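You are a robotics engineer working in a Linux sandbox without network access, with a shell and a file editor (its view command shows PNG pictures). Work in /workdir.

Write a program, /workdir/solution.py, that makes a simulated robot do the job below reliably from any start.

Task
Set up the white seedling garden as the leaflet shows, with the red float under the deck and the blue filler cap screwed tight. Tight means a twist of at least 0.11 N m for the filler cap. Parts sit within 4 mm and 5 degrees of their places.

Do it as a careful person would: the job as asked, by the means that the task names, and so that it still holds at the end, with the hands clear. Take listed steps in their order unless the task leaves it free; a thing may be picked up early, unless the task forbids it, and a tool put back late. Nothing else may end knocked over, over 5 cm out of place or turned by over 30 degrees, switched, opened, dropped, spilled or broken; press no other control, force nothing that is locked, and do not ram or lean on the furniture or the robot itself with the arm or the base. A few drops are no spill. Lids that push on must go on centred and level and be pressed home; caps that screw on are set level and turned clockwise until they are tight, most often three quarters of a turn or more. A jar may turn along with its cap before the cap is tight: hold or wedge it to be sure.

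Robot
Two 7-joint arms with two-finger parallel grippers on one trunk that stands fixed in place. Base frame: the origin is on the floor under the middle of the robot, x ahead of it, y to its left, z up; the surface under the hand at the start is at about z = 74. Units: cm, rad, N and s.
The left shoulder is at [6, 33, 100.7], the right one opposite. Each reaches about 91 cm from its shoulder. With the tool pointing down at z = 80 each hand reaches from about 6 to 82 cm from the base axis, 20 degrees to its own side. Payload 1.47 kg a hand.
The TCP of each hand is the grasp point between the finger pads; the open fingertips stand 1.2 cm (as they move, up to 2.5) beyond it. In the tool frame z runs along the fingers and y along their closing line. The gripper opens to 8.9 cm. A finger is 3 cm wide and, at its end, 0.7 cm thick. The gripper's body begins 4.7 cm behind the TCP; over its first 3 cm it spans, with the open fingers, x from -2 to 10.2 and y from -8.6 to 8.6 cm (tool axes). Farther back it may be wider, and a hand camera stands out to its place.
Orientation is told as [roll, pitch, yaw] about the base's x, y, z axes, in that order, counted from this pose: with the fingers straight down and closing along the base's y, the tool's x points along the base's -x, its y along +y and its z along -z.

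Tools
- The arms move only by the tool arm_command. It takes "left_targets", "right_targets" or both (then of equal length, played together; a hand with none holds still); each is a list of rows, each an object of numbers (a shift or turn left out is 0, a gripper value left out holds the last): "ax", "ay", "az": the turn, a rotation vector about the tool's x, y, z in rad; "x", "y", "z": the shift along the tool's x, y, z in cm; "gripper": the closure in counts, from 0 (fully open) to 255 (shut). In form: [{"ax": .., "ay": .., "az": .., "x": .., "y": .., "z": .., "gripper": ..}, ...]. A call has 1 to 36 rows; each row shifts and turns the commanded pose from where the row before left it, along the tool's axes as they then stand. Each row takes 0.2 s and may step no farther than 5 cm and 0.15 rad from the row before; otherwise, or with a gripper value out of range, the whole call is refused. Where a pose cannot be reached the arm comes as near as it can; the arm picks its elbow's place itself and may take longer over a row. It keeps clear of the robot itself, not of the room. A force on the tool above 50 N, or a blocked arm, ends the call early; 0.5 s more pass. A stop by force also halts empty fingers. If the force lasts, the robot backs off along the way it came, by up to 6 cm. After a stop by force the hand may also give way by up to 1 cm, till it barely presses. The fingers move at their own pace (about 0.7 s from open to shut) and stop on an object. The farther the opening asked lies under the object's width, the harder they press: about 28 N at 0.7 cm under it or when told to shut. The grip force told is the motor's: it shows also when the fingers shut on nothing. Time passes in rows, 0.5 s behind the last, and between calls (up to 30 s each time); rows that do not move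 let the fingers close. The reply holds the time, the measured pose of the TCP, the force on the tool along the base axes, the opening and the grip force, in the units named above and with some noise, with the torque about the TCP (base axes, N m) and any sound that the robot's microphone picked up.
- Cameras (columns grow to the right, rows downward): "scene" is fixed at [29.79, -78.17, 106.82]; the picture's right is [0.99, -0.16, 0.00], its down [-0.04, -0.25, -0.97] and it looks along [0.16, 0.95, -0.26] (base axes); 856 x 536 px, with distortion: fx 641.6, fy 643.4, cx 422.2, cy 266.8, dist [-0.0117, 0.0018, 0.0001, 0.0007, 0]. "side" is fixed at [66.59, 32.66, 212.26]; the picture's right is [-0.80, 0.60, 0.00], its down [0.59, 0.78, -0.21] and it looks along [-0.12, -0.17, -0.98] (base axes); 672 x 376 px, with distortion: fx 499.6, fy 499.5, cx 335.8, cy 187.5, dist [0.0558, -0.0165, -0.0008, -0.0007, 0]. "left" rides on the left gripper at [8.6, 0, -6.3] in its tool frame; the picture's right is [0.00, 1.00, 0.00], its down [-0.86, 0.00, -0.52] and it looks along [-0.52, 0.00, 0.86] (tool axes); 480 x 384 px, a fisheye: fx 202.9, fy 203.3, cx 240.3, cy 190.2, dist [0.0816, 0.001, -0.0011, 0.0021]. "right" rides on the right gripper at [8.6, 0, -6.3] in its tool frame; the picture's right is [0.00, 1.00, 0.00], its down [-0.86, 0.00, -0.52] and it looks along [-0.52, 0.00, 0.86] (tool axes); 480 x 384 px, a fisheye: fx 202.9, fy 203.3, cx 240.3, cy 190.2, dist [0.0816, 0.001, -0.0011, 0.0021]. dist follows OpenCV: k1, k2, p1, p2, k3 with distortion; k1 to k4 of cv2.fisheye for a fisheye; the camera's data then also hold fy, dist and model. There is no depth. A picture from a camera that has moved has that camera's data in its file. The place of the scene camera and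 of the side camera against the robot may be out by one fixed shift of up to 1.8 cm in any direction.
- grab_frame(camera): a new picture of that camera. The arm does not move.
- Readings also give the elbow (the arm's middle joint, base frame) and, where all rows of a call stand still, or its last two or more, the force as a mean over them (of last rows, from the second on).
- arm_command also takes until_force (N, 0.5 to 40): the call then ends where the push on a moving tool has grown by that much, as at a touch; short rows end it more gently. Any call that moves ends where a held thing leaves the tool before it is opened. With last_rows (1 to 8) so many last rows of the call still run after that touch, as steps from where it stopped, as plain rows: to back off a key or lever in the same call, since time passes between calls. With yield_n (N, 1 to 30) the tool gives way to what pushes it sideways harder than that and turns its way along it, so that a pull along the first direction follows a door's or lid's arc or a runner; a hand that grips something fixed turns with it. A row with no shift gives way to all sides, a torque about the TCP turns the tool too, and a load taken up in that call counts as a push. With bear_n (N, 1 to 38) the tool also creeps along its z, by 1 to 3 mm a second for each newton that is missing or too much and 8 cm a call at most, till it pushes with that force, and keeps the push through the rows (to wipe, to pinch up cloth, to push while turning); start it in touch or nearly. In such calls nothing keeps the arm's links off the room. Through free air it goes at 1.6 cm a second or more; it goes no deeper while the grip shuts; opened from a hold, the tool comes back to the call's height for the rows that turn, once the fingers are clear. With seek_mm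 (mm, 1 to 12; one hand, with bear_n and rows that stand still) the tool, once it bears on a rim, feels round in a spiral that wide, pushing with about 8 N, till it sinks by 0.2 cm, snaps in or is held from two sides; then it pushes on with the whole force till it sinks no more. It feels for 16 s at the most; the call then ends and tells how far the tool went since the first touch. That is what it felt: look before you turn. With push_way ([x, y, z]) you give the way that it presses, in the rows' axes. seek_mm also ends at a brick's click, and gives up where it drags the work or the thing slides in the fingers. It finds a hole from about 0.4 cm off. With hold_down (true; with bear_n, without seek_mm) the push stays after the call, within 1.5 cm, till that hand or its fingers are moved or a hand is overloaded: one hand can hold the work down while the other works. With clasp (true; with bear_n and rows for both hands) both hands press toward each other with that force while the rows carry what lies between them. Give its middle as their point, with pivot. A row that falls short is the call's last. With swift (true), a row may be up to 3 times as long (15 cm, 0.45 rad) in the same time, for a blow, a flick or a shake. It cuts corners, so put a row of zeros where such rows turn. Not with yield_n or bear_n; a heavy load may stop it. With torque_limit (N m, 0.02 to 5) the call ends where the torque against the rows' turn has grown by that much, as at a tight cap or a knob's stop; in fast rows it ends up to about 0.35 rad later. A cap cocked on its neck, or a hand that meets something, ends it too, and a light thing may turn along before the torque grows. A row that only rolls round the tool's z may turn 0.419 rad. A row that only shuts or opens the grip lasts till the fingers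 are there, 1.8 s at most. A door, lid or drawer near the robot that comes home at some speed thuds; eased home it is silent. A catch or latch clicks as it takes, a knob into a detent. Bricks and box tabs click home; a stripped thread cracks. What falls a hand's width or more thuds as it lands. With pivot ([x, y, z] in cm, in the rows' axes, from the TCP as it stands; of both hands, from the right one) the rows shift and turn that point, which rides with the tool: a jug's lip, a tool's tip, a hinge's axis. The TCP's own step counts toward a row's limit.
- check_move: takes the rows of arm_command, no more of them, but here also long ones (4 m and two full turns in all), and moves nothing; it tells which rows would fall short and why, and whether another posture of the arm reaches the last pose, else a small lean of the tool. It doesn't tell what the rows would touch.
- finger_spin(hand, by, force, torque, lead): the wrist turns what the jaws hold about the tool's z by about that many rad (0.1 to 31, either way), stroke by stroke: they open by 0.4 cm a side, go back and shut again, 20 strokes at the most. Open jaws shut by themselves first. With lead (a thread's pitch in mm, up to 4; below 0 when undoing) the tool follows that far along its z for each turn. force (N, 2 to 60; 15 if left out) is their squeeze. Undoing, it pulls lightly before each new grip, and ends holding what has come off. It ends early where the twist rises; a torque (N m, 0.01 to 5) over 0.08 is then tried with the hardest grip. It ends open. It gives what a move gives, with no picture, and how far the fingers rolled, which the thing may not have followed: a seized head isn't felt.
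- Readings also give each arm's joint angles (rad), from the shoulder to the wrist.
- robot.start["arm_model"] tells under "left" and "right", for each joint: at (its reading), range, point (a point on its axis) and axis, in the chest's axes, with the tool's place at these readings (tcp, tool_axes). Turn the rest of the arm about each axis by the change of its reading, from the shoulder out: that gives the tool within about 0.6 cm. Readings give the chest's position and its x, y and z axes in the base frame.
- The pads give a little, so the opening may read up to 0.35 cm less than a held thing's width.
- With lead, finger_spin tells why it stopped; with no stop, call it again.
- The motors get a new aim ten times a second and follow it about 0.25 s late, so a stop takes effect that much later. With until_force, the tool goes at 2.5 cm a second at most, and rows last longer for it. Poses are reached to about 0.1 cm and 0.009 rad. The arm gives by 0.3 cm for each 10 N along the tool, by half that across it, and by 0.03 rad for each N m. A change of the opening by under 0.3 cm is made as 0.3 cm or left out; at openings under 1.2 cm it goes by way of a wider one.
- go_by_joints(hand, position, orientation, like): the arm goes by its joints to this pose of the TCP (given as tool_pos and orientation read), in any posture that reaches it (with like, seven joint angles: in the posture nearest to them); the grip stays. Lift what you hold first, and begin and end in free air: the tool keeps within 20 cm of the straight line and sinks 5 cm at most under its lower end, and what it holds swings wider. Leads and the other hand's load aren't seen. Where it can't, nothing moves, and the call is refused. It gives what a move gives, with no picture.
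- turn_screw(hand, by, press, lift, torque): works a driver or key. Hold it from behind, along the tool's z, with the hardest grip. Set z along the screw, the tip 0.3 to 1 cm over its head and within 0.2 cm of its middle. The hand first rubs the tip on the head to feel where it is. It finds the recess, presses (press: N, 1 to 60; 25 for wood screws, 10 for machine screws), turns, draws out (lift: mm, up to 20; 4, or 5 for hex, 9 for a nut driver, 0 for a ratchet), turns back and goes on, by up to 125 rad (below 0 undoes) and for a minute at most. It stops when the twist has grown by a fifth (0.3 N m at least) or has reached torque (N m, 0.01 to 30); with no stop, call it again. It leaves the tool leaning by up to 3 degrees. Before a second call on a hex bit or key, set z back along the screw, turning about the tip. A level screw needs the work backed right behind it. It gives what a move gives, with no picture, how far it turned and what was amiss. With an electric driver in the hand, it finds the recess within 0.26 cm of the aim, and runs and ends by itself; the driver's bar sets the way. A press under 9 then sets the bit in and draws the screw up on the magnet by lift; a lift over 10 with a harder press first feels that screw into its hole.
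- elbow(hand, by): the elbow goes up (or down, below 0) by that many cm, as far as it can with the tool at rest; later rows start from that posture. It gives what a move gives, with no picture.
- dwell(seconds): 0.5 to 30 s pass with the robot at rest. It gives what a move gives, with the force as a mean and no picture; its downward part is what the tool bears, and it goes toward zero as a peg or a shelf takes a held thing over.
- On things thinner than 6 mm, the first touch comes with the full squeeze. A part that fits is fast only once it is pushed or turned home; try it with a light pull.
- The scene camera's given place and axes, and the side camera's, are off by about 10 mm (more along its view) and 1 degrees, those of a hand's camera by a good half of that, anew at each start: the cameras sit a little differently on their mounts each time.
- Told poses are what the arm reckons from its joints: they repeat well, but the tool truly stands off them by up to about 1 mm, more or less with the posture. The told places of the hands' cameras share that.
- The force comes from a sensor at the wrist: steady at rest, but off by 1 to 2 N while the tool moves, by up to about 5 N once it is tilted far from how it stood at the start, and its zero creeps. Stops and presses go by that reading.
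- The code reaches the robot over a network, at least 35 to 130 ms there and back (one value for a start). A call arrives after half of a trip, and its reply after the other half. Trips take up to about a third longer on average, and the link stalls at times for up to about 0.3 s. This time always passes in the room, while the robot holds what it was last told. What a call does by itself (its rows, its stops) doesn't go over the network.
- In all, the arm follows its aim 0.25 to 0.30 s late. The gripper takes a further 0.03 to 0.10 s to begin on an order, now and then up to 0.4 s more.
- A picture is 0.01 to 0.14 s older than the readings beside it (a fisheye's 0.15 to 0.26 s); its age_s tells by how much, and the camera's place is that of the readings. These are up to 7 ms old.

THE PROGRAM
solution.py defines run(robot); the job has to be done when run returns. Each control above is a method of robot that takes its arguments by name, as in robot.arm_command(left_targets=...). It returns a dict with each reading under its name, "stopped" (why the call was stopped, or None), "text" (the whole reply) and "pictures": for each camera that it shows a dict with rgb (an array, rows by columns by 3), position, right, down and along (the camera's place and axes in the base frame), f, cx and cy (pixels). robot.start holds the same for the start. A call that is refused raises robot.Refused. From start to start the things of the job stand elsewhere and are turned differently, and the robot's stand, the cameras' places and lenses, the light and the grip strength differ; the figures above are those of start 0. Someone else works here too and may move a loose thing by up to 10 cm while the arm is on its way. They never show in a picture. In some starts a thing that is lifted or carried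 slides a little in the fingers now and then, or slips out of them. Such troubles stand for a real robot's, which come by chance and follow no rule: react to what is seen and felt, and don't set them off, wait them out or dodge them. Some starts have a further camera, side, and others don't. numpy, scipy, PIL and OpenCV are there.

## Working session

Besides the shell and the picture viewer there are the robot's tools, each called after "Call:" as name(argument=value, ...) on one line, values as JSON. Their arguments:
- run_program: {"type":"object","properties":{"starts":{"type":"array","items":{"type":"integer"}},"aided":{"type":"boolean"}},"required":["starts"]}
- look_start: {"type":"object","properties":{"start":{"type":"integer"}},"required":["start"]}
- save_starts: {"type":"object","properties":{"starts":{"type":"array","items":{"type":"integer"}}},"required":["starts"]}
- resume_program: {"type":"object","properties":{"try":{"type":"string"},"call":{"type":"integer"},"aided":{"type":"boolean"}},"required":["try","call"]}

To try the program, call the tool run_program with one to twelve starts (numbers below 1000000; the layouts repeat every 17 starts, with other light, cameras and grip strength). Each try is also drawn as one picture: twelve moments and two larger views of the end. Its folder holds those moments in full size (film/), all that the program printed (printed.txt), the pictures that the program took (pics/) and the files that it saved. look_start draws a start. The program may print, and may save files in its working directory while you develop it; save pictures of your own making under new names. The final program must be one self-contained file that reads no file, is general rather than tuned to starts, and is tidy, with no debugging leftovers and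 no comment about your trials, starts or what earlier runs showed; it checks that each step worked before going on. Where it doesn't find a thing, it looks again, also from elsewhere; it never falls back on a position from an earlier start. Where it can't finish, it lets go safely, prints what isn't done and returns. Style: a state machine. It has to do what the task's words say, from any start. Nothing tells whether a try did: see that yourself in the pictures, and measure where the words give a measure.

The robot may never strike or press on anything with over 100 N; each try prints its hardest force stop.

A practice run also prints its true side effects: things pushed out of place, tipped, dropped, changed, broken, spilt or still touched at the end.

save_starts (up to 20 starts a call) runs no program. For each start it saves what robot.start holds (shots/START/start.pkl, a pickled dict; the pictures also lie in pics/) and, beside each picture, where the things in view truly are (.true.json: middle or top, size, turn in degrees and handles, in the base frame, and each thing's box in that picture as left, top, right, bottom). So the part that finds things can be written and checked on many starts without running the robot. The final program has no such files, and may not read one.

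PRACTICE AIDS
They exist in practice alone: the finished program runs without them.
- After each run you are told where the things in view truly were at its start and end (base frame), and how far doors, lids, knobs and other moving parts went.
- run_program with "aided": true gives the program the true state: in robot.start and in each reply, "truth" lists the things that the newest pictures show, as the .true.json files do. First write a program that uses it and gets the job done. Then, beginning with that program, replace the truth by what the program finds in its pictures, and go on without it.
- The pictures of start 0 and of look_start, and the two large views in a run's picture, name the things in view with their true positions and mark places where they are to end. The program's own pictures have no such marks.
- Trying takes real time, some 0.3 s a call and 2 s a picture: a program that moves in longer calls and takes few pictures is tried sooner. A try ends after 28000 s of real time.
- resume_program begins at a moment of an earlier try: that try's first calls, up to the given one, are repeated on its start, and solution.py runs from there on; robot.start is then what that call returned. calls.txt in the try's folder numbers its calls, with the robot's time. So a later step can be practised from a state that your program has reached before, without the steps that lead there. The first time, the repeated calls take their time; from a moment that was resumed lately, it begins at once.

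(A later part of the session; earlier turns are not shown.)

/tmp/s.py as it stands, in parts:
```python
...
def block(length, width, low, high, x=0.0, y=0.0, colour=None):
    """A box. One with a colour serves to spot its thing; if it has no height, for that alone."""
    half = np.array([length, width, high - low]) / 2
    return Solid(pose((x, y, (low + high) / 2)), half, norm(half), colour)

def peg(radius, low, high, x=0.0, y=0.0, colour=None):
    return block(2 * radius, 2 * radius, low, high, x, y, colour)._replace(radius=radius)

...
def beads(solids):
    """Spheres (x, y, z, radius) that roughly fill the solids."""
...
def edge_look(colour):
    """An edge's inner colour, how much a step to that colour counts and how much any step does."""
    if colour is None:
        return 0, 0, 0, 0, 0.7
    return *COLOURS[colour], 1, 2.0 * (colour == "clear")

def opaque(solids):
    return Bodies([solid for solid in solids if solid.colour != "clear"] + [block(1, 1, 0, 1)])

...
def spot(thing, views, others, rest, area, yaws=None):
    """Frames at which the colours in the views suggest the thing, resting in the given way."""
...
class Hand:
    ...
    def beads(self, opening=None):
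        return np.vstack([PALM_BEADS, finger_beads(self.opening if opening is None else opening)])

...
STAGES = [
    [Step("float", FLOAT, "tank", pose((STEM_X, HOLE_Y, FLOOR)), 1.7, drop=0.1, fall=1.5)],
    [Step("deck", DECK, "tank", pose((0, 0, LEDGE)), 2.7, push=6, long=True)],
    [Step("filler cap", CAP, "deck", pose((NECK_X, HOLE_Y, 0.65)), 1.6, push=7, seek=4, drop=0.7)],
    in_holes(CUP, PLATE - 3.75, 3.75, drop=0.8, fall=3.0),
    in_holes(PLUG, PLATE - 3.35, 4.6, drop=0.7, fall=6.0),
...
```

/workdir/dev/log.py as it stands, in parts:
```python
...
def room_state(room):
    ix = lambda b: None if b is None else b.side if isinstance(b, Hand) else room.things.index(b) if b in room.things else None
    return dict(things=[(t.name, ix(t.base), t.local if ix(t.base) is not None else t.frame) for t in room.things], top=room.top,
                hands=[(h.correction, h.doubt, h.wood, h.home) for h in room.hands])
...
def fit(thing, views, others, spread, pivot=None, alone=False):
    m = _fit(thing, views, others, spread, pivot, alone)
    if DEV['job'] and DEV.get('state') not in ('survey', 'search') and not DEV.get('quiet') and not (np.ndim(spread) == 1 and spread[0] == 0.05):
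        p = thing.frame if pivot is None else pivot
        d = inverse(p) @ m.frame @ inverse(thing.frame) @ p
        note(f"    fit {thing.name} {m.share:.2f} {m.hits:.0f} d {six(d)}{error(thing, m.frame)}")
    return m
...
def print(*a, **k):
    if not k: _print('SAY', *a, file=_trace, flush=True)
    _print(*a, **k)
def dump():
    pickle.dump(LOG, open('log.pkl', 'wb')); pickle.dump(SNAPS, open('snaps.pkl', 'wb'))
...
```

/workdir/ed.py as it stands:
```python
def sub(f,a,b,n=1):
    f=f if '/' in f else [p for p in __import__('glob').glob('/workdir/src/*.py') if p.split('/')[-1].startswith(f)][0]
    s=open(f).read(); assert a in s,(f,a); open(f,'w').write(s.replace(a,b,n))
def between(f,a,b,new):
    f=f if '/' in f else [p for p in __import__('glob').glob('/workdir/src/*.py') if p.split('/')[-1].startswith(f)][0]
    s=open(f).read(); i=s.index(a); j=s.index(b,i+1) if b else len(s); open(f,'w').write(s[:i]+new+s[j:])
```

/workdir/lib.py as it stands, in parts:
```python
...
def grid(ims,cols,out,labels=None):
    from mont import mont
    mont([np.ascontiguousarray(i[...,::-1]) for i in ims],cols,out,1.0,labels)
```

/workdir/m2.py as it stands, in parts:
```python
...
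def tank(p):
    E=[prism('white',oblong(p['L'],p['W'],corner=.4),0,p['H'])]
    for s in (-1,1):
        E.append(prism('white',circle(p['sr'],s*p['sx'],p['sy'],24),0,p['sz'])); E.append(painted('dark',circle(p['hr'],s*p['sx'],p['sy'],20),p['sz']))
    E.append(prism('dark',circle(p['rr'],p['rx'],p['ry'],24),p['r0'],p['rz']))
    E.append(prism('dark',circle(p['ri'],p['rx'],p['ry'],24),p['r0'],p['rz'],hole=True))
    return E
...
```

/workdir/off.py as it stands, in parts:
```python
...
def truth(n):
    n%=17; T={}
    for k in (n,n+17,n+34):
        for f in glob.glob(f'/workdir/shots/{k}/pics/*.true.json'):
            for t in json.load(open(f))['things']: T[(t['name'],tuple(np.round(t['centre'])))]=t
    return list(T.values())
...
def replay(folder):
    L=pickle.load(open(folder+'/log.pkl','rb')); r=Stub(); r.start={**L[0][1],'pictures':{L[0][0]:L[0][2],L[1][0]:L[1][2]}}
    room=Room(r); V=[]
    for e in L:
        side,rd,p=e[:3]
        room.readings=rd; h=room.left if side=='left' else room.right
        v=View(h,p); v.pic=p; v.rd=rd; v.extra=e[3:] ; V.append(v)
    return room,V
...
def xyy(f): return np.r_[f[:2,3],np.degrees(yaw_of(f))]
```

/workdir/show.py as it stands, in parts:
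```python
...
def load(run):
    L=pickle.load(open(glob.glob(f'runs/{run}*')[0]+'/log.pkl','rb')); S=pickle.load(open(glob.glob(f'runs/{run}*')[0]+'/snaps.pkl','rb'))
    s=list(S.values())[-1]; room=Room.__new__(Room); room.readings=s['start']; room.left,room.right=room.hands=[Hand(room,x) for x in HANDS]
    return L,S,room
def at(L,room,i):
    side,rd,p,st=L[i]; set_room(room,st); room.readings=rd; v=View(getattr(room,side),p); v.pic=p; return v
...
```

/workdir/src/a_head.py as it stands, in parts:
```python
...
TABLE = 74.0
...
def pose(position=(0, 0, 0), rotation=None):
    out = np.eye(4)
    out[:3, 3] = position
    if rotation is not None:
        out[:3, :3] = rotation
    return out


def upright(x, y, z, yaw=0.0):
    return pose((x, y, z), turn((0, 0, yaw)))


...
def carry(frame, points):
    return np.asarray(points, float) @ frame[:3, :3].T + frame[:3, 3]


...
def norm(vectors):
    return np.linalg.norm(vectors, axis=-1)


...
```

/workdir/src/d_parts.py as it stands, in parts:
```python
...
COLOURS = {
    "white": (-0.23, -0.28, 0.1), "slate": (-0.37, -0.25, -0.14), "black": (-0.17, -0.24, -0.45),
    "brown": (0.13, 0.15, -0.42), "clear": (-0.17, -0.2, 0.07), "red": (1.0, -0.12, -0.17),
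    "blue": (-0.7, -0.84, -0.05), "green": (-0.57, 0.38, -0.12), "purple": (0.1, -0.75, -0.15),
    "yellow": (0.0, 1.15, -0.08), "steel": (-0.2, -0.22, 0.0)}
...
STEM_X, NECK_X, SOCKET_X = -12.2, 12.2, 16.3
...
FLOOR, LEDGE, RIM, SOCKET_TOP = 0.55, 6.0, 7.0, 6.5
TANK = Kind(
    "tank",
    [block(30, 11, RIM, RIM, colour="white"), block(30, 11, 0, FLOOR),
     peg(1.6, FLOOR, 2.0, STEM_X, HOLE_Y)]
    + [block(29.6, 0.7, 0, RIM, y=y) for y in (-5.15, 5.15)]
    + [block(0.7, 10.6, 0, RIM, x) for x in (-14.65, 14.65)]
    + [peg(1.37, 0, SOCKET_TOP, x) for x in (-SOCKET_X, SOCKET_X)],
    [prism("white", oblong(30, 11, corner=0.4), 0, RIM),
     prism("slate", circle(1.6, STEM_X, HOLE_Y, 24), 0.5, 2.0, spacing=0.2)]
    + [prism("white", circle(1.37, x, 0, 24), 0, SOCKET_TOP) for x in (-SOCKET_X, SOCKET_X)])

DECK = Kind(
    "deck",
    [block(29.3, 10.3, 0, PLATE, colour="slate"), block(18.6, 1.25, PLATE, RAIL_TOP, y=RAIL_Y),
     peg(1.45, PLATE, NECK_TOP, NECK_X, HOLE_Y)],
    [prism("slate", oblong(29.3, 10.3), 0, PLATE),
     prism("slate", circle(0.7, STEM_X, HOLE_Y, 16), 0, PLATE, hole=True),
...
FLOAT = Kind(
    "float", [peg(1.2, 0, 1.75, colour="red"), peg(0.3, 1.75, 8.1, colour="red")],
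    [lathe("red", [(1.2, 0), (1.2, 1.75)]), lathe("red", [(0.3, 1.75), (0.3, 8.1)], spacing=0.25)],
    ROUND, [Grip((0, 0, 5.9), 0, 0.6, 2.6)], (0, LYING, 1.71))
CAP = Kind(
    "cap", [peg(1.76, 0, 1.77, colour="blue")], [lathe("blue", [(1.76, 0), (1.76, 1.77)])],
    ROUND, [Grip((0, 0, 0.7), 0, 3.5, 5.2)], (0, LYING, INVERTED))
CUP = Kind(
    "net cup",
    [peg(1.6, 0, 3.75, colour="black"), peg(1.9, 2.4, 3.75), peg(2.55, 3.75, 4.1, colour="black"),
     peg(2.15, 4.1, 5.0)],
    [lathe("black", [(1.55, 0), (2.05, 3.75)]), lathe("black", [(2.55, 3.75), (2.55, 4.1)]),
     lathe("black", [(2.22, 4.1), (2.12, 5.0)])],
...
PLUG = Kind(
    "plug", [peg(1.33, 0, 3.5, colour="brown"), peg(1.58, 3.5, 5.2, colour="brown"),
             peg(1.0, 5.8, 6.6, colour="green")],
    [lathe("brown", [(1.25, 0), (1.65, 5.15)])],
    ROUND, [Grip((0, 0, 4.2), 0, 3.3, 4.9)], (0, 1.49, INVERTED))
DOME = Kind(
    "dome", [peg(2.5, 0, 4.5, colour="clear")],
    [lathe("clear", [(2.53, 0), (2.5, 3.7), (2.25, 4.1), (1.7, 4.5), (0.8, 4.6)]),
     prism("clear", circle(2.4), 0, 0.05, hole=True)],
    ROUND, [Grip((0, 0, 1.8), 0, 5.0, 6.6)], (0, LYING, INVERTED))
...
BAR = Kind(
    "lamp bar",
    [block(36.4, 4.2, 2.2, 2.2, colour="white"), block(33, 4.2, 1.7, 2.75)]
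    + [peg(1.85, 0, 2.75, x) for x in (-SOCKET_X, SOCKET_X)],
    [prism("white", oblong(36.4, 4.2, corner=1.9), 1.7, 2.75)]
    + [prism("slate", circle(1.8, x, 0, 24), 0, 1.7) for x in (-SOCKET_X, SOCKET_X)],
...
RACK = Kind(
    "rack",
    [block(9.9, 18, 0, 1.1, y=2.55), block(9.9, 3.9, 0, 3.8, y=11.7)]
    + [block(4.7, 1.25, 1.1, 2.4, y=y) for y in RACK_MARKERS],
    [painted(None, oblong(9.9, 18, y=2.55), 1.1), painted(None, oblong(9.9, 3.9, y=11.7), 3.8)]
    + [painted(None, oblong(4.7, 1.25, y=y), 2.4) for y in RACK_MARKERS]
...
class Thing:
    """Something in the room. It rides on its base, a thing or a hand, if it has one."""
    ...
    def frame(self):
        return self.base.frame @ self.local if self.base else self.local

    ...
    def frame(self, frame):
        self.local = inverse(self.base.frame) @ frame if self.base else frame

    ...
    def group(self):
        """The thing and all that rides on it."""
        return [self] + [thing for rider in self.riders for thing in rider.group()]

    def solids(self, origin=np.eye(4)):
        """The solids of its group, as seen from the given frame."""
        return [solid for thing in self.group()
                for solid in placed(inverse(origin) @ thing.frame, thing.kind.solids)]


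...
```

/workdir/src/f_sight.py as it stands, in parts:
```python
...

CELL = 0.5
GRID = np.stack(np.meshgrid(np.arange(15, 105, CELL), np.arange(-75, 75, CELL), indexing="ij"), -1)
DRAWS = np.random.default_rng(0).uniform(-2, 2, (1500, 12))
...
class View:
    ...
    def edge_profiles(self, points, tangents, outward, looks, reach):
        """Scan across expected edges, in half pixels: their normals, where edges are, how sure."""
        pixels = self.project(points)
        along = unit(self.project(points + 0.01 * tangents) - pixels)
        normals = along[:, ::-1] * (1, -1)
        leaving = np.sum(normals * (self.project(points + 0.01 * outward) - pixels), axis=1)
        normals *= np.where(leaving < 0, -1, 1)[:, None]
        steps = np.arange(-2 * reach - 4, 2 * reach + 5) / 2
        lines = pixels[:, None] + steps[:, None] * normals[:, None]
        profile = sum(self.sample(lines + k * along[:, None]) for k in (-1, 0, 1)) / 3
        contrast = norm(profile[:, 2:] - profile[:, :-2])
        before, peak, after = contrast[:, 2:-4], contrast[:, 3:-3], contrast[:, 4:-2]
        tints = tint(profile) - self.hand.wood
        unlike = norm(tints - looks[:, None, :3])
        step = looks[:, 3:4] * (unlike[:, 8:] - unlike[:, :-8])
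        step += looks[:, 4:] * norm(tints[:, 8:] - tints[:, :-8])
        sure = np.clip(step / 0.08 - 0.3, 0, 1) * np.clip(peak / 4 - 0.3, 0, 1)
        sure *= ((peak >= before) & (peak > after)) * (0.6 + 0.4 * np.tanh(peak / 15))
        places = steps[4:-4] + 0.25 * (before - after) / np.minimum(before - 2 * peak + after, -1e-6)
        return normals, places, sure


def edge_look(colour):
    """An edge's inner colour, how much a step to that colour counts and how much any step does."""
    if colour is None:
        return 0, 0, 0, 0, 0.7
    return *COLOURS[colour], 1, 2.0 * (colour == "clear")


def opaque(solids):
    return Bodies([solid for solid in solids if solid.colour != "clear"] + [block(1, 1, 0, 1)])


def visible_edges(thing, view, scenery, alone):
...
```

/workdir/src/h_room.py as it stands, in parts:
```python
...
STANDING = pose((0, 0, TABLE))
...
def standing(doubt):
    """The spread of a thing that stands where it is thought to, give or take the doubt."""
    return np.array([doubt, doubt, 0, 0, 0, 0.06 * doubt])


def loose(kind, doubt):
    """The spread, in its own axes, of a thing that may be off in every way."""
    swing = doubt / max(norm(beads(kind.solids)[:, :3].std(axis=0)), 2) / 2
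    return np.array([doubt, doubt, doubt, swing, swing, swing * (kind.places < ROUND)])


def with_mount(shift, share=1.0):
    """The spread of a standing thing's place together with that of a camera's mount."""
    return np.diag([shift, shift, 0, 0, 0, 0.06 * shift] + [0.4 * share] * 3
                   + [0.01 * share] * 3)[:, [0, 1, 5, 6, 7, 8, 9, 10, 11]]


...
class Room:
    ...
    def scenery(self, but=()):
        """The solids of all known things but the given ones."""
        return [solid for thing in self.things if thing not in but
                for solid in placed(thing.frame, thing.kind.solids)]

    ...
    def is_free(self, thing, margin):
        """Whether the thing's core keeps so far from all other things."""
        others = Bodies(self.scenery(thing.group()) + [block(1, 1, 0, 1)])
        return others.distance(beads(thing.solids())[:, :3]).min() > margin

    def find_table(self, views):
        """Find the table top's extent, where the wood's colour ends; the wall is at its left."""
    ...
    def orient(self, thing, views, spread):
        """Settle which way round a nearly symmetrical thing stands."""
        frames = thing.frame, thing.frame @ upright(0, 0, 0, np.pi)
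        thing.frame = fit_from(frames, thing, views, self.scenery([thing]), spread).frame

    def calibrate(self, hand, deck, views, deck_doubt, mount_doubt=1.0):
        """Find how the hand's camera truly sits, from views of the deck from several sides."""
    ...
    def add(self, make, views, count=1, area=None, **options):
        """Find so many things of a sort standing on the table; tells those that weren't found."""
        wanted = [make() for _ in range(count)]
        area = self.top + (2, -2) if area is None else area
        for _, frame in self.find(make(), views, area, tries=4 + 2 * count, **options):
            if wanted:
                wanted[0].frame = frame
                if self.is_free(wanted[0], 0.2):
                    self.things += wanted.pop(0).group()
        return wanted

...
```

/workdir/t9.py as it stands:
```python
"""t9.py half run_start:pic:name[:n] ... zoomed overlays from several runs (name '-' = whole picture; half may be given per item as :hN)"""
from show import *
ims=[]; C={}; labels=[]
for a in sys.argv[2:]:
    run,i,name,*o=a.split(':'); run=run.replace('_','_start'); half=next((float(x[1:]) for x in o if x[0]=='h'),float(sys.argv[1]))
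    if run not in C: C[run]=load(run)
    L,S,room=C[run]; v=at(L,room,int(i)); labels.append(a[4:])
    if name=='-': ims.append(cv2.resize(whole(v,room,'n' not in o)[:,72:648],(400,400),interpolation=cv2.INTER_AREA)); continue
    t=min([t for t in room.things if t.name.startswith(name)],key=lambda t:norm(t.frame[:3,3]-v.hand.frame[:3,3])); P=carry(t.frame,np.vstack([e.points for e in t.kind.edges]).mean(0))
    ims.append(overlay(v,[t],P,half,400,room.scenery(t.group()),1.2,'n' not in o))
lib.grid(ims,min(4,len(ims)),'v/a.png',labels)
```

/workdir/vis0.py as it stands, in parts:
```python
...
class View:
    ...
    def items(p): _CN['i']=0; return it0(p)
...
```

```bash
cd /workdir && cat t1.py | head -30; ls runs | tr '\n' ' '; python3 t9.py 5 023_72:106:dome:n 023_72:107:dome:n 023_72:108:dome:n 023_72:114:dome:n 023_72:103:-:n 023_72:104:-:n 023_72:106:-:n 023_72:107:-:n
```

```text
from off import *
def prep(n,run='007'):
    room,V=replay(glob.glob(f'runs/*_start{n}')[0])
    deck=Thing(DECK); deck.frame=spot(deck,V,[],STANDING,((20,80),(-40,40)))[0][0]
    room.orient(deck,V[2:3],with_mount(1)); room.things.append(deck)
    room.calibrate(room.right,deck,V,1); room.calibrate(room.left,deck,V,.1); room.find_table([v for v in V if v.hand is room.left])
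    return room,V
if __name__=='__main__':
  for n in map(int,sys.argv[1:]):
    room,V=prep(n); T=truth(n); t0=time.time(); o=f'{n} {room.top.ravel()}'
    M=[]; room.report=lambda t,m:M.append(m)
    for name,make,cnt in [('',lambda:Thing(BAR),1),('garden tank',lambda:Thing(TANK),1),('kale marker',loaded_rack,1),('',leaflet,2),('level float',lambda:Thing(FLOAT),1),('',lambda:Thing(CAP),1),('net cup',lambda:Thing(CUP),3),('seedling plug',lambda:Thing(PLUG),3),('clear dome',lambda:Thing(DOME),3)]:
        M.clear(); A=room.add(make,V,cnt); tr=[x['centre'][:2] for x in T if x['name']==name]; o+=' '+make().name[:4]
        for t,m in zip(A,M):
            if t.kind is TANK: room.orient(t,V,np.array([.3,.3,0,0,0,.02])); o+=f" {np.degrees(yaw_of(t.frame)):.0f}"
            e=min([norm(m.frame[:2,3]-np.array(c)) for c in tr]+[99])
            if e>.5 or m.share<.55: o+=f" {m.share:.2f}"+(f"[{e:.2f}]" if e<2 else f"{xyy(m.frame)[:2+(t.kind.places<ROUND)].round(0).astype(int).tolist()}".replace(' ',''))
        if len(A)<cnt: o+=' MISSING'
    print(o,round(time.time()-t0))
002_start0 003_start18 004_start0 005_start0 007_start51 007_start52 007_start53 007_start54 007_start55 007_start56 007_start57 007_start58 007_start59 007_start60 007_start61 007_start62 008_start60 009_start60 010_start60 011_start60 012_start60 013_start60 014_start60 015_start60 016_start60 017_start60 018_start60 019_start60 020_start63 020_start64 020_start65 020_start66 020_start67 020_start68 020_start69 020_start70 021_start67 022_start66 023_start71 023_start72 
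```

View /workdir/v/a.png

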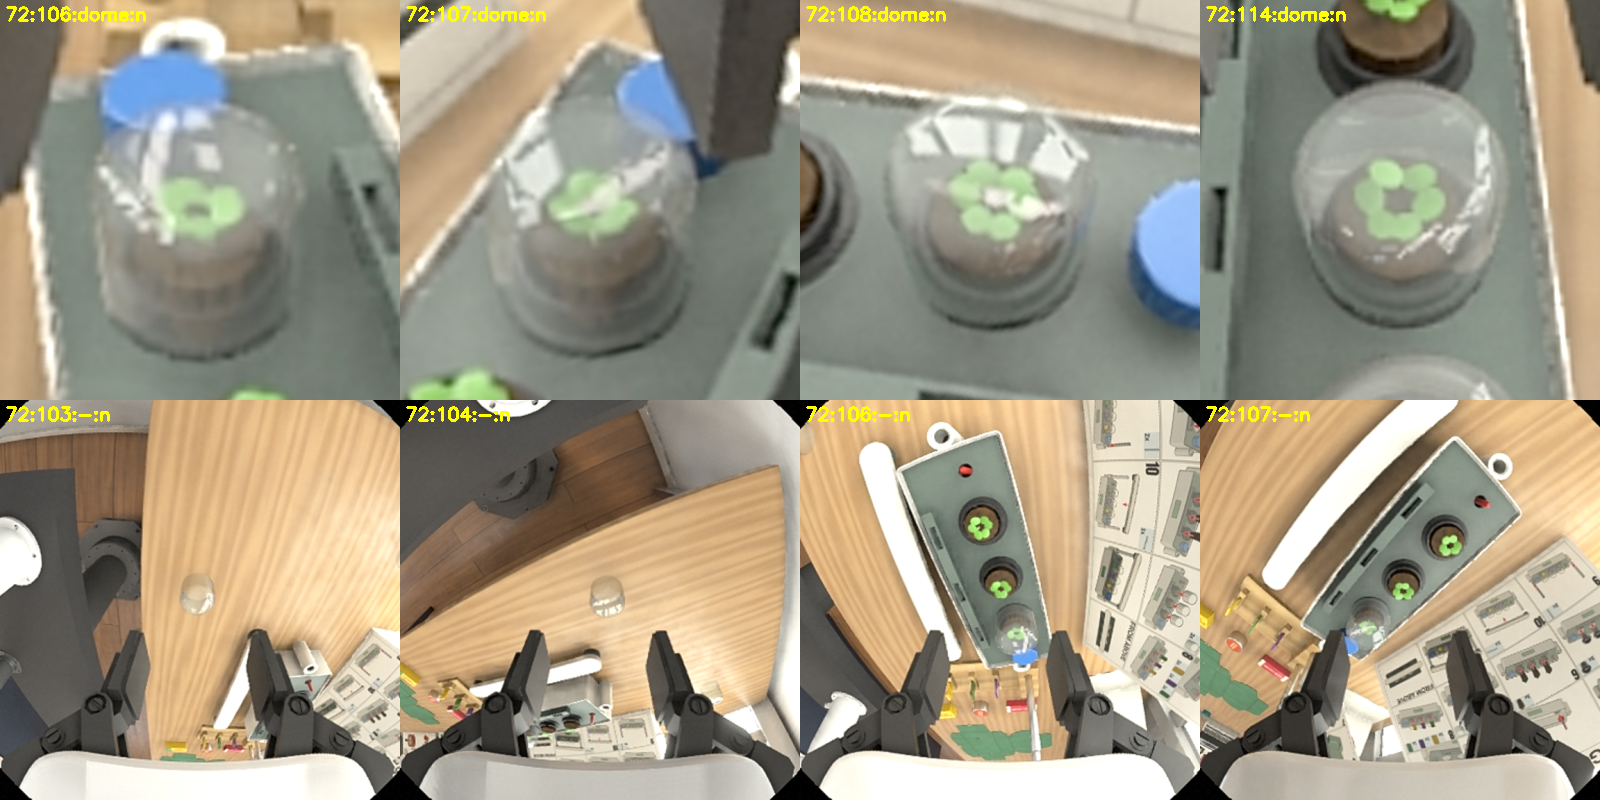

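```bash
cd /workdir
cat > rooms.py <<'E'
"""cache surveyed rooms of all layouts from logged surveys -> rooms.pkl"""
from show import *
out={}
for n in range(51,68):
    folder=glob.glob(f'runs/{"007" if n<63 else "020"}_start{n}')[0]
    room,V=replay(folder)
    if n>=63: V=V[:17]
    start=pickle.load(open(folder+'/log.pkl','rb'))[0][1]
    deck=Thing(DECK); tank=Thing(TANK); deck.frame=spot(deck,V,[],STANDING,((20,80),(-40,40)))[0][0]
    room.orient(deck,V[2:3],with_mount(1)); room.things.append(deck)
    room.calibrate(room.right,deck,V,1); room.calibrate(room.left,deck,V,.1); room.find_table([v for v in V if v.hand is room.left])
    miss=room.add(lambda:Thing(BAR),V)+room.add(lambda:tank,V)+room.add(loaded_rack,V); room.orient(tank,V,standing(.3))
    miss+=room.add(leaflet,V,2,((tank.frame[0,3]+5,room.top[0,1]-10),room.top[1]),yaws=np.arange(-1.8,-1.3,.05)); room.unknown=[]
    for kind,c in ((FLOAT,1),(CAP,1),(CUP,3),(PLUG,3),(DOME,3)): miss+=room.add(lambda:Thing(kind),V,c)
    out[n%17]=(start,room_state(room))
    print(n%17,[m.name for m in miss],'wall',room.wall,'tank',xyy(tank.frame).round(),*[f"{t.name} {t.frame[:2,3].round()}" for t in room.things if t.kind in (CAP,FLOAT,BAR,RACK)],flush=True)
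pickle.dump(out,open('rooms.pkl','wb'))
E
time python3 rooms.py; cat fake.py | head -60
```

```text
0 [] wall 59.5 tank [57. -2. 82.] lamp bar [44. -1.] rack [ 48. -28.] float [ 36. -23.] cap [ 37. -30.]
1 [] wall 49.5 tank [ 63. -12. -89.] lamp bar [51. -9.] rack [ 53. -39.] float [ 39. -29.] cap [ 38. -42.]
2 [] wall 49.5 tank [ 69. -11. -93.] lamp bar [ 56. -10.] rack [ 52. -36.] float [ 50. -27.] cap [ 38. -32.]
3 [] wall 54.5 tank [ 68.  -6. -98.] lamp bar [55. -4.] rack [ 56. -34.] float [ 44. -25.] cap [ 86. -32.]
4 [] wall 64.5 tank [ 63.   4. -84.] lamp bar [51.  5.] rack [ 53. -21.] float [ 35. -14.] cap [ 37. -21.]
5 [] wall 59.5 tank [ 67.  -2. -86.] lamp bar [54. -2.] rack [ 57. -28.] float [ 46. -19.] cap [ 46. -27.]
6 ['tank', 'leaflet'] wall 64.5 tank [0. 0. 1.] lamp bar [62.  9.] rack [ 59. -20.] float [ 45. -15.] cap [ 48. -22.]
7 [] wall 49.5 tank [ 52. -10. -87.] lamp bar [ 40. -10.] rack [ 44. -38.] float [ 32. -37.] cap [ 26. -38.]
8 [] wall 54.5 tank [ 65.  -7. -91.] lamp bar [54. -2.] rack [ 57. -35.] float [ 46. -31.] cap [ 42. -26.]
9 [] wall 49.5 tank [ 57.  -8. -93.] lamp bar [44. -9.] rack [ 49. -38.] float [ 31. -29.] cap [ 35. -41.]
10 [] wall 49.5 tank [ 63. -11. -84.] lamp bar [48. -8.] rack [ 53. -39.] float [ 39. -40.] cap [ 37. -30.]
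11 [] wall 64.5 tank [ 69.   6. -85.] lamp bar [56.  9.] rack [ 59. -22.] float [ 48. -24.] cap [ 43. -27.]
12 [] wall 54.5 tank [ 71.  -6. -91.] lamp bar [59. -4.] rack [ 58. -33.] float [ 45. -34.] cap [ 79. -38.]
13 [] wall 64.5 tank [ 73.   2. -85.] lamp bar [59.  4.] rack [ 64. -23.] float [ 54. -25.] cap [ 47. -28.]
14 [] wall 49.5 tank [ 67.  -8. -96.] lamp bar [54. -9.] rack [ 60. -36.] float [ 50. -39.] cap [ 46. -28.]
15 [] wall 54.5 tank [ 68.  -8. -87.] lamp bar [55. -6.] rack [ 57. -32.] float [ 82. -31.] cap [ 42. -33.]
16 [] wall 49.5 tank [ 63. -12. -96.] lamp bar [ 50. -12.] rack [ 53. -38.] float [ 43. -28.] cap [ 39. -42.]
"""kinematic stand-in for the robot"""
import pickle, numpy as np
class Fake:
    class Refused(Exception): pass
    def __init__(s,n,ns):
        s.start=pickle.load(open(f'shots/{n}/start.pkl','rb')); s.r=dict(s.start); s.ns=ns; s.arms={h:ns['Arm'](s.start,h) for h in('left','right')}
    def setq(s,h,q):
        ns=s.ns; T=s.arms[h].tools(np.array([q]))[0]; s.r=dict(s.r)
        s.r[h+'_joint angles']=list(q); s.r[h+'_tool_pos']=T[:3,3].round(2).tolist(); s.r[h+'_orientation']=ns['Rotation'].from_matrix(T[:3,:3]@ns['TOOL_DOWN']).as_euler('xyz').tolist(); s.r['stopped']=None
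    def go_by_joints(s,hand,position,orientation,like): s.setq(hand,like); return s.r
    def dwell(s,seconds): s.r['stopped']=None; return s.r
    def grab_frame(s,camera): return {'pictures':s.start['pictures']}
    def arm_command(s,**k):
        ns=s.ns; h='left' if 'left_targets' in k else 'right'; q=np.array([s.r[h+'_joint angles']]); T=s.arms[h].tools(q)[0]
        for row in k[h+'_targets']:
            T=T@ns['nudge']([row.get(a,0) for a in('x','y','z','ax','ay','az')]); q,ok=s.arms[h].solve(T[None],q); s.setq(h,q[0])
            if 'gripper' in row: s.r[h+'_gripper_width']=float(np.interp(row['gripper'],ns['GRIP_COUNTS'][1][::-1],ns['GRIP_COUNTS'][0][::-1]))
        return s.r
real	3m57.747s
user	4m59.340s
sys	0m7.304s
```

```bash
cd /workdir && ls -la rooms.pkl && cat > w1.py <<'E'
from show import *
room,V=replay('runs/007_start57'); print(len(V))
lib.grid([cv2.resize(v.pic['rgb'],(400,320)) for v in V[:8]],4,'v/a.png',[str(i) for i in range(8)])
deck=Thing(DECK); tank=Thing(TANK); deck.frame=spot(deck,V,[],STANDING,((20,80),(-40,40)))[0][0]
room.orient(deck,V[2:3],with_mount(1)); room.things.append(deck)
room.calibrate(room.right,deck,V,1); room.calibrate(room.left,deck,V,.1); room.find_table([v for v in V if v.hand is room.left])
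for k in (BAR,TANK):
    t=Thing(k)
    for f,s in spot(t,V,room.scenery(),STANDING,room.top+(2,-2))[:5]:
        t.frame=f; m=fit(t,V,room.scenery(),np.array([1,1,0,0,0,.08]),pose(t.middle)); print(k.name,xyy(f),round(float(s),2),room.is_free(t,-.05),xyy(m.frame),round(m.share,2),round(m.hits))
print([(t['name'],t['centre']) for t in truth(6) if 'tank' in t['name']])
E
python3 w1.py
```

```text
-rw-r--r-- 1 agent agent 132051 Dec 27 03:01 rooms.pkl
8
lamp bar [62.    9.   85.94] 0.78 True [61.87  8.87 88.2 ] 0.74 1288
lamp bar [80.  59.5 -0. ] 0.36 True [80.12 61.67  1.83] 0.27 225
lamp bar [73.5 59.5 -0. ] 0.36 True [74.47 61.86  1.1 ] 0.26 208
lamp bar [ 85.   -43.    91.67] 0.34 True [ 85.94 -43.75  90.28] 0.39 330
lamp bar [ 85.   -46.5   85.94] 0.33 True [ 85.9  -45.89  89.92] 0.4 338
tank [46.  59.5 -0. ] 0.36 True [45.28 59.58  0.6 ] 0.01 8
tank [ 46.    59.5  177.62] 0.35 True [ 44.95  59.46 179.86] 0.02 22
tank [50.  59.5 -0. ] 0.34 True [50.56 59.47  4.97] 0.02 20
tank [ 50.    59.5  177.62] 0.32 True [  50.62   60.1  -179.44] 0.01 10
tank [42.  59.5 -0. ] 0.31 True [42.08 59.57  1.39] 0.01 14
[('garden tank', [73.2, 4.8, 77.5])]
```

View /workdir/v/a.png

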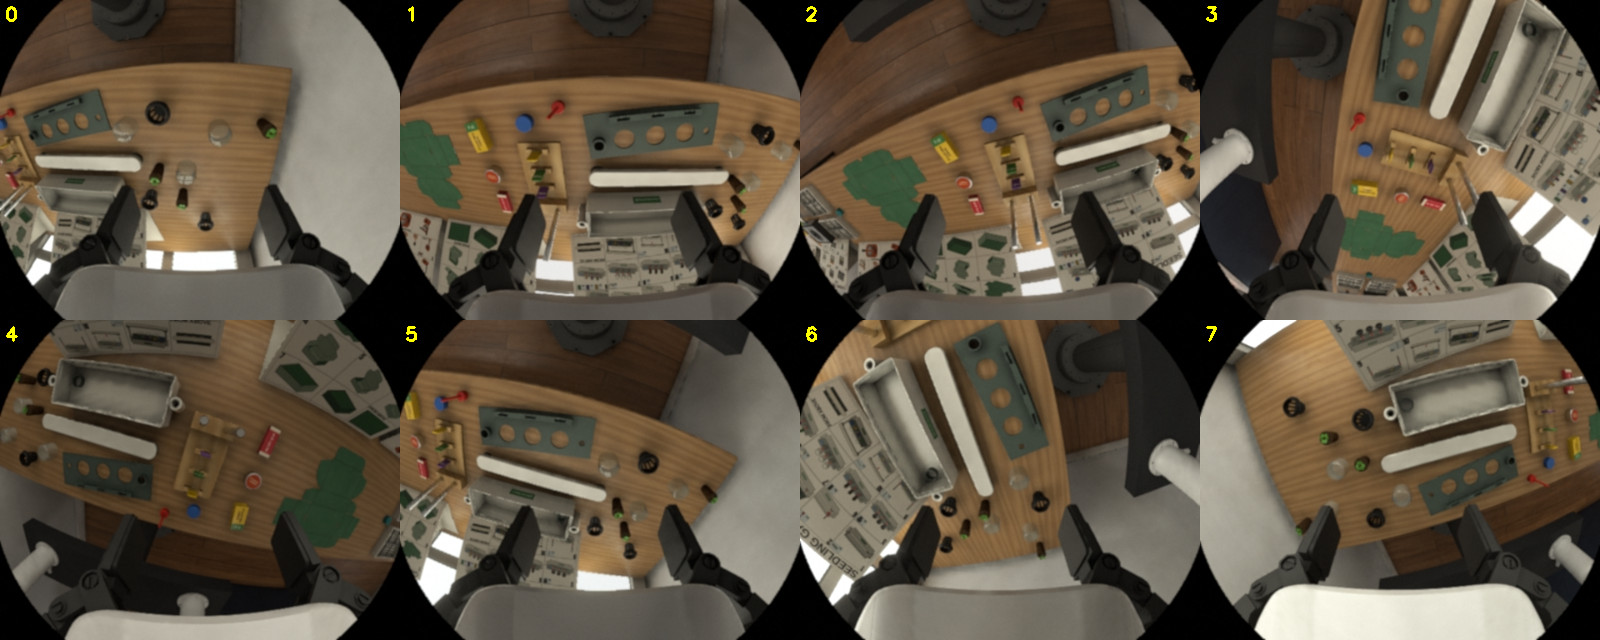

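```bash
cd /workdir && cat > surv.py <<'E'
"""cached first 8 survey views (calibrated) of logged runs"""
from show import *
import os
def base(folder):
    room,V=replay(folder); V=V[:8]; c=folder+'/cal.pkl'
    deck=Thing(DECK); room.things.append(deck)
    if os.path.exists(c):
        deck.frame,room.top,room.left.correction,room.right.correction=pickle.load(open(c,'rb')); return room,V
    room.things=[]; deck.frame=spot(deck,V,[],STANDING,((20,80),(-40,40)))[0][0]
    room.orient(deck,V[2:3],with_mount(1)); room.things.append(deck)
    room.calibrate(room.right,deck,V,1); room.calibrate(room.left,deck,V,.1); room.find_table([v for v in V if v.hand is room.left])
    pickle.dump((deck.frame,room.top,room.left.correction,room.right.correction),open(c,'wb'))
    return room,V
FOLD=sorted([f for r in ('007','020','023') for f in glob.glob(f'runs/{r}_*')],key=lambda f:int(f.split('start')[1]))
E
cat > w2.py <<'E'
from surv import *
R=pickle.load(open('rooms.pkl','rb'))
for f in FOLD[int(sys.argv[1])::2]:
    n=int(f.split('start')[1]); room,V=base(f); o=f'{n}'
    st=R[n%17][1]['things']
    for make in (lambda:Thing(BAR),lambda:Thing(TANK),loaded_rack):
        t=make(); true=[x[2] for x in st if x[0]==t.name]; true=true[0] if true else upright(73.2,4.8,TABLE,-1.57)
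        c=[]
        for t.frame,s in spot(t,V,room.scenery(),STANDING,room.top+(2,-2))[:60]:
            b=beads(t.solids())
            if room.is_free(t,-.05): c.append((norm((t.frame-true)[:2,3])<2.5,s,(b[:,1]+b[:,3]).max()<room.top[1,1]))
        k=[i for i,x in enumerate(c) if x[0]]; d=[x for x in c if x[2]]; k2=[i for i,x in enumerate(d) if x[0]]
        o+=f" | {t.name[:4]} rank {k[:1]} {k2[:1]} s {c[k[0]][1] if k else 0:.2f} other {max([x[1] for x in d if not x[0]]+[0]):.2f}"
        t.frame=true; room.things+=t.group()
    print(o,flush=True)
E
(OMP_NUM_THREADS=1 python3 w2.py 0 > o1.txt & OMP_NUM_THREADS=1 python3 w2.py 1 > o2.txt; wait); sort -n o1.txt o2.txt
```

```text
51 | lamp rank [0] [0] s 0.77 other 0.31 | tank rank [0] [0] s 0.52 other 0.24 | rack rank [0] [0] s 0.43 other 0.16
52 | lamp rank [0] [0] s 0.79 other 0.67 | tank rank [0] [0] s 0.43 other 0.37 | rack rank [0] [0] s 0.36 other 0.21
53 | lamp rank [0] [0] s 0.85 other 0.35 | tank rank [0] [0] s 0.35 other 0.29 | rack rank [0] [0] s 0.45 other 0.21
54 | lamp rank [0] [0] s 0.86 other 0.32 | tank rank [0] [0] s 0.35 other 0.32 | rack rank [0] [0] s 0.45 other 0.20
55 | lamp rank [0] [0] s 0.80 other 0.33 | tank rank [0] [0] s 0.45 other 0.24 | rack rank [0] [0] s 0.49 other 0.16
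56 | lamp rank [0] [0] s 0.82 other 0.45 | tank rank [0] [0] s 0.43 other 0.39 | rack rank [0] [0] s 0.41 other 0.16
57 | lamp rank [0] [0] s 0.78 other 0.34 | tank rank [8] [0] s 0.27 other 0.25 | rack rank [0] [0] s 0.46 other 0.16
58 | lamp rank [0] [0] s 0.78 other 0.29 | tank rank [0] [0] s 0.39 other 0.33 | rack rank [0] [0] s 0.44 other 0.20
59 | lamp rank [0] [0] s 0.71 other 0.30 | tank rank [1] [1] s 0.34 other 0.34 | rack rank [0] [0] s 0.39 other 0.18
60 | lamp rank [0] [0] s 0.79 other 0.27 | tank rank [0] [0] s 0.39 other 0.37 | rack rank [0] [0] s 0.40 other 0.19
61 | lamp rank [0] [0] s 0.88 other 0.36 | tank rank [0] [0] s 0.43 other 0.41 | rack rank [0] [0] s 0.34 other 0.20
62 | lamp rank [0] [0] s 0.86 other 0.43 | tank rank [4] [0] s 0.36 other 0.32 | rack rank [0] [0] s 0.42 other 0.17
63 | lamp rank [0] [0] s 0.77 other 0.34 | tank rank [2] [0] s 0.37 other 0.35 | rack rank [0] [0] s 0.38 other 0.19
64 | lamp rank [0] [0] s 0.76 other 0.55 | tank rank [0] [0] s 0.36 other 0.33 | rack rank [0] [0] s 0.40 other 0.17
65 | lamp rank [0] [0] s 0.86 other 0.35 | tank rank [0] [0] s 0.39 other 0.39 | rack rank [0] [0] s 0.38 other 0.21
66 | lamp rank [0] [0] s 0.87 other 0.32 | tank rank [1] [1] s 0.36 other 0.36 | rack rank [0] [0] s 0.44 other 0.20
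67 | lamp rank [0] [0] s 0.88 other 0.34 | tank rank [0] [0] s 0.44 other 0.41 | rack rank [0] [0] s 0.41 other 0.20
68 | lamp rank [0] [0] s 0.78 other 0.32 | tank rank [0] [0] s 0.52 other 0.27 | rack rank [0] [0] s 0.40 other 0.19
69 | lamp rank [0] [0] s 0.82 other 0.69 | tank rank [0] [0] s 0.43 other 0.36 | rack rank [0] [0] s 0.36 other 0.21
70 | lamp rank [0] [0] s 0.82 other 0.35 | tank rank [0] [0] s 0.35 other 0.30 | rack rank [0] [0] s 0.39 other 0.20
71 | lamp rank [0] [0] s 0.87 other 0.33 | tank rank [0] [0] s 0.33 other 0.33 | rack rank [0] [0] s 0.43 other 0.19
72 | lamp rank [0] [0] s 0.77 other 0.35 | tank rank [0] [0] s 0.46 other 0.41 | rack rank [0] [0] s 0.49 other 0.20
```

```bash
cd /workdir && cat > w2.py <<'E'
from surv import *
R=pickle.load(open('rooms.pkl','rb'))
rim=[block(30, 0.5, RIM, RIM, y=y,colour='white') for y in (-5.3,5.3)]
soc=[peg(1.37,SOCKET_TOP,SOCKET_TOP,x,colour='white') for x in (-16.3,16.3)]
variants=[TANK,TANK._replace(solids=TANK.solids+rim),TANK._replace(solids=TANK.solids+rim+soc),TANK._replace(solids=TANK.solids+soc)]
for f in FOLD[int(sys.argv[1])::2]:
    n=int(f.split('start')[1]); room,V=base(f); o=f'{n}'
    st=R[n%17][1]['things']; room.things.append(Thing(BAR,[x[2] for x in st if x[0]=='lamp bar'][0]))
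    for kind in variants:
        t=Thing(kind); true=[x[2] for x in st if x[0]==t.name]; true=true[0] if true else upright(73.2,4.8,TABLE,-1.57)
        c=[]
        for t.frame,s in spot(t,V,room.scenery(),STANDING,room.top+(2,-2))[:60]:
            if room.is_free(t,-.05): c.append((norm((t.frame-true)[:2,3])<2.5,s))
        k=[i for i,x in enumerate(c) if x[0]]
        o+=f" | {k[:1]} {c[k[0]][1] if k else 0:.2f} {max([x[1] for x in c if not x[0]]+[0]):.2f}"
    print(o,flush=True)
E
(OMP_NUM_THREADS=1 python3 w2.py 0 > o1.txt & OMP_NUM_THREADS=1 python3 w2.py 1 > o2.txt; wait); sort -n o1.txt o2.txt
```

```text
51 | [0] 0.52 0.49 | [0] 0.32 0.25 | [0] 0.31 0.15 | [0] 0.35 0.26
52 | [0] 0.43 0.37 | [0] 0.32 0.25 | [0] 0.32 0.19 | [0] 0.36 0.22
53 | [0] 0.35 0.30 | [0] 0.26 0.23 | [0] 0.27 0.16 | [0] 0.31 0.24
54 | [0] 0.35 0.32 | [0] 0.25 0.21 | [0] 0.25 0.19 | [0] 0.29 0.28
55 | [0] 0.45 0.41 | [0] 0.30 0.25 | [0] 0.31 0.16 | [0] 0.36 0.21
56 | [0] 0.43 0.39 | [0] 0.30 0.19 | [0] 0.31 0.17 | [0] 0.36 0.22
57 | [8] 0.27 0.36 | [0] 0.21 0.19 | [0] 0.26 0.18 | [0] 0.31 0.25
58 | [0] 0.39 0.34 | [0] 0.27 0.18 | [0] 0.30 0.13 | [0] 0.36 0.22
59 | [1] 0.34 0.34 | [0] 0.27 0.26 | [0] 0.31 0.17 | [0] 0.37 0.20
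60 | [0] 0.39 0.37 | [0] 0.30 0.16 | [0] 0.31 0.15 | [0] 0.35 0.24
61 | [0] 0.43 0.41 | [0] 0.31 0.15 | [0] 0.33 0.15 | [0] 0.37 0.21
62 | [4] 0.36 0.46 | [0] 0.28 0.22 | [0] 0.32 0.16 | [0] 0.37 0.22
63 | [2] 0.37 0.38 | [0] 0.28 0.27 | [0] 0.31 0.18 | [0] 0.35 0.30
64 | [0] 0.36 0.33 | [0] 0.27 0.20 | [0] 0.28 0.20 | [0] 0.33 0.30
65 | [0] 0.39 0.39 | [0] 0.30 0.27 | [0] 0.32 0.16 | [0] 0.36 0.23
66 | [1] 0.36 0.36 | [0] 0.27 0.23 | [0] 0.29 0.17 | [0] 0.33 0.21
67 | [0] 0.44 0.41 | [0] 0.33 0.27 | [0] 0.34 0.14 | [0] 0.38 0.21
68 | [0] 0.52 0.46 | [0] 0.36 0.28 | [0] 0.35 0.16 | [0] 0.39 0.24
69 | [0] 0.43 0.42 | [0] 0.33 0.28 | [0] 0.33 0.16 | [0] 0.36 0.22
70 | [0] 0.35 0.33 | [0] 0.24 0.18 | [0] 0.27 0.17 | [0] 0.33 0.22
71 | [0] 0.33 0.33 | [0] 0.24 0.22 | [0] 0.26 0.18 | [0] 0.30 0.28
72 | [0] 0.46 0.41 | [0] 0.32 0.25 | [0] 0.33 0.15 | [0] 0.37 0.23
```

```bash
cd /workdir && python3 - <<'E'
from ed import *
sub('d','''    + [peg(1.37, 0, SOCKET_TOP, x) for x in (-SOCKET_X, SOCKET_X)],
''','''    + [peg(1.37, 0, SOCKET_TOP, x) for x in (-SOCKET_X, SOCKET_X)]
    + [peg(1.37, SOCKET_TOP, SOCKET_TOP, x, colour="white") for x in (-SOCKET_X, SOCKET_X)]
    + [block(30, 0.5, RIM, RIM, y=y, colour="white") for y in (-5.3, 5.3)],
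''')
sub('h','tries=4 + 2 * count','tries=6 + 2 * count')
sub('f','''        step += looks[:, 4:] * norm(tints[:, 8:] - tints[:, :-8])
        sure = np.clip(step / 0.08 - 0.3, 0, 1) * np.clip(peak / 4 - 0.3, 0, 1)
''','''        step += looks[:, 4:5] * norm(tints[:, 8:] - tints[:, :-8])
        sure = np.clip(step / 0.08 - 0.3, 0, 1) * np.clip(peak / 4 - 0.3, 0, 1)
        sure *= np.clip((tints[:, :-8, 2] - looks[:, 5:]) / 0.06, 0, 1)
''')
between('f','def edge_look(colour):','def opaque(','''def edge_look(colour):
    """An edge's inner tint, the weights of a step to it and of any step, and its least brightness.

    A clear part shows what lies behind it, but never dark.
    """
    if colour is None:
        return 0, 0, 0, 0, 0.7, -9
    return *COLOURS[colour], 1, *((2.0, VEIL) if colour == "clear" else (0, -9))


''')
sub('f','CELL = 0.5\n','CELL, VEIL = 0.5, -0.33\n')
E
grep -n "def between" -A8 ed.py; cat > w3.py <<'E'
from show import *
import __main__
# share of a dome at every seat, by whether one is really there
for run in sys.argv[1:]:
    L,S,room=load(run); rows={}
    for i in range(17,len(L)):
        v=at(L,room,i); deck=[t for t in room.things if t.kind is DECK]
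        if not deck or not deck[0].base or isinstance(deck[0].base,Hand) or not L[i][2].get('truth'): continue
        deck=deck[0]; T=L[i][2]['truth']; T=T['things'] if isinstance(T,dict) else T
        for st in STAGES[5]:
            f=deck.frame@st.seat; c=carry(f,(0,0,2.3))
            if not any(r.kind is CUP and norm((r.frame-f)[:2,3])<1 for r in deck.riders): continue
            there=any('dome' in t['name'] and norm(c-t['centre'])<.8 for t in T)
            if not there and any('dome' in t['name'] and norm(c-t['centre'])<6.2 for t in T): continue
            known=[r for r in deck.riders if r.kind is DOME and norm((r.frame-f)[:2,3])<1]
            if bool(known)!=there: continue
            d=known[0] if known else Thing(DOME,f); o=[]
            for V in (-9,-.36,-.31,-.27):
                import off; off.VEIL=V
                m=fit(d,[v],room.scenery([d]),loose(DOME,.3),pose(d.middle,f[:3,:3]),alone=True); o.append(m.share)
            if m.count>40: rows.setdefault(there,[]).append(o)
    for k,r in rows.items(): print(run,k,len(r),'min',np.min(r,0),'p10',np.percentile(r,10,0),'med',np.median(r,0),'max',np.max(r,0))
E
python3 w3.py 023_start72 020_start63 020_start65 020_start66 020_start68 020_start70 2>&1 | tail -20
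```

```text
4:def between(f,a,b,new):
5-    f=f if '/' in f else [p for p in __import__('glob').glob('/workdir/src/*.py') if p.split('/')[-1].startswith(f)][0]
6-    s=open(f).read(); i=s.index(a); j=s.index(b,i+1) if b else len(s); open(f,'w').write(s[:i]+new+s[j:])
023_start72 False 73 min [0.43 0.18 0.22 0.27] p10 [0.49 0.36 0.32 0.32] med [0.59 0.48 0.47 0.46] max [0.76 0.67 0.66 0.64]
023_start72 True 8 min [0.69 0.69 0.72 0.68] p10 [0.72 0.72 0.72 0.68] med [0.76 0.76 0.76 0.76] max [0.8  0.81 0.8  0.79]
020_start63 False 54 min [0.27 0.28 0.21 0.19] p10 [0.39 0.3  0.28 0.27] med [0.52 0.43 0.36 0.31] max [0.76 0.64 0.57 0.44]
020_start63 True 74 min [0.52 0.52 0.52 0.52] p10 [0.63 0.63 0.62 0.6 ] med [0.76 0.76 0.74 0.72] max [0.84 0.84 0.84 0.84]
020_start66 False 73 min [0.4  0.28 0.28 0.25] p10 [0.47 0.4  0.34 0.28] med [0.53 0.47 0.4  0.35] max [0.74 0.69 0.6  0.49]
020_start66 True 28 min [0.7  0.7  0.71 0.68] p10 [0.75 0.75 0.73 0.7 ] med [0.79 0.77 0.76 0.75] max [0.85 0.85 0.85 0.85]
020_start68 False 53 min [0.4  0.3  0.26 0.28] p10 [0.49 0.36 0.32 0.32] med [0.56 0.42 0.38 0.36] max [0.67 0.62 0.55 0.55]
020_start68 True 73 min [0.6  0.54 0.56 0.53] p10 [0.65 0.64 0.6  0.56] med [0.71 0.7  0.66 0.62] max [0.82 0.82 0.79 0.81]
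020_start70 False 46 min [0.29 0.29 0.31 0.27] p10 [0.45 0.38 0.32 0.29] med [0.53 0.46 0.39 0.36] max [0.74 0.72 0.71 0.48]
020_start70 True 50 min [0.59 0.61 0.54 0.49] p10 [0.64 0.64 0.64 0.61] med [0.76 0.76 0.73 0.71] max [0.83 0.83 0.83 0.82]
```

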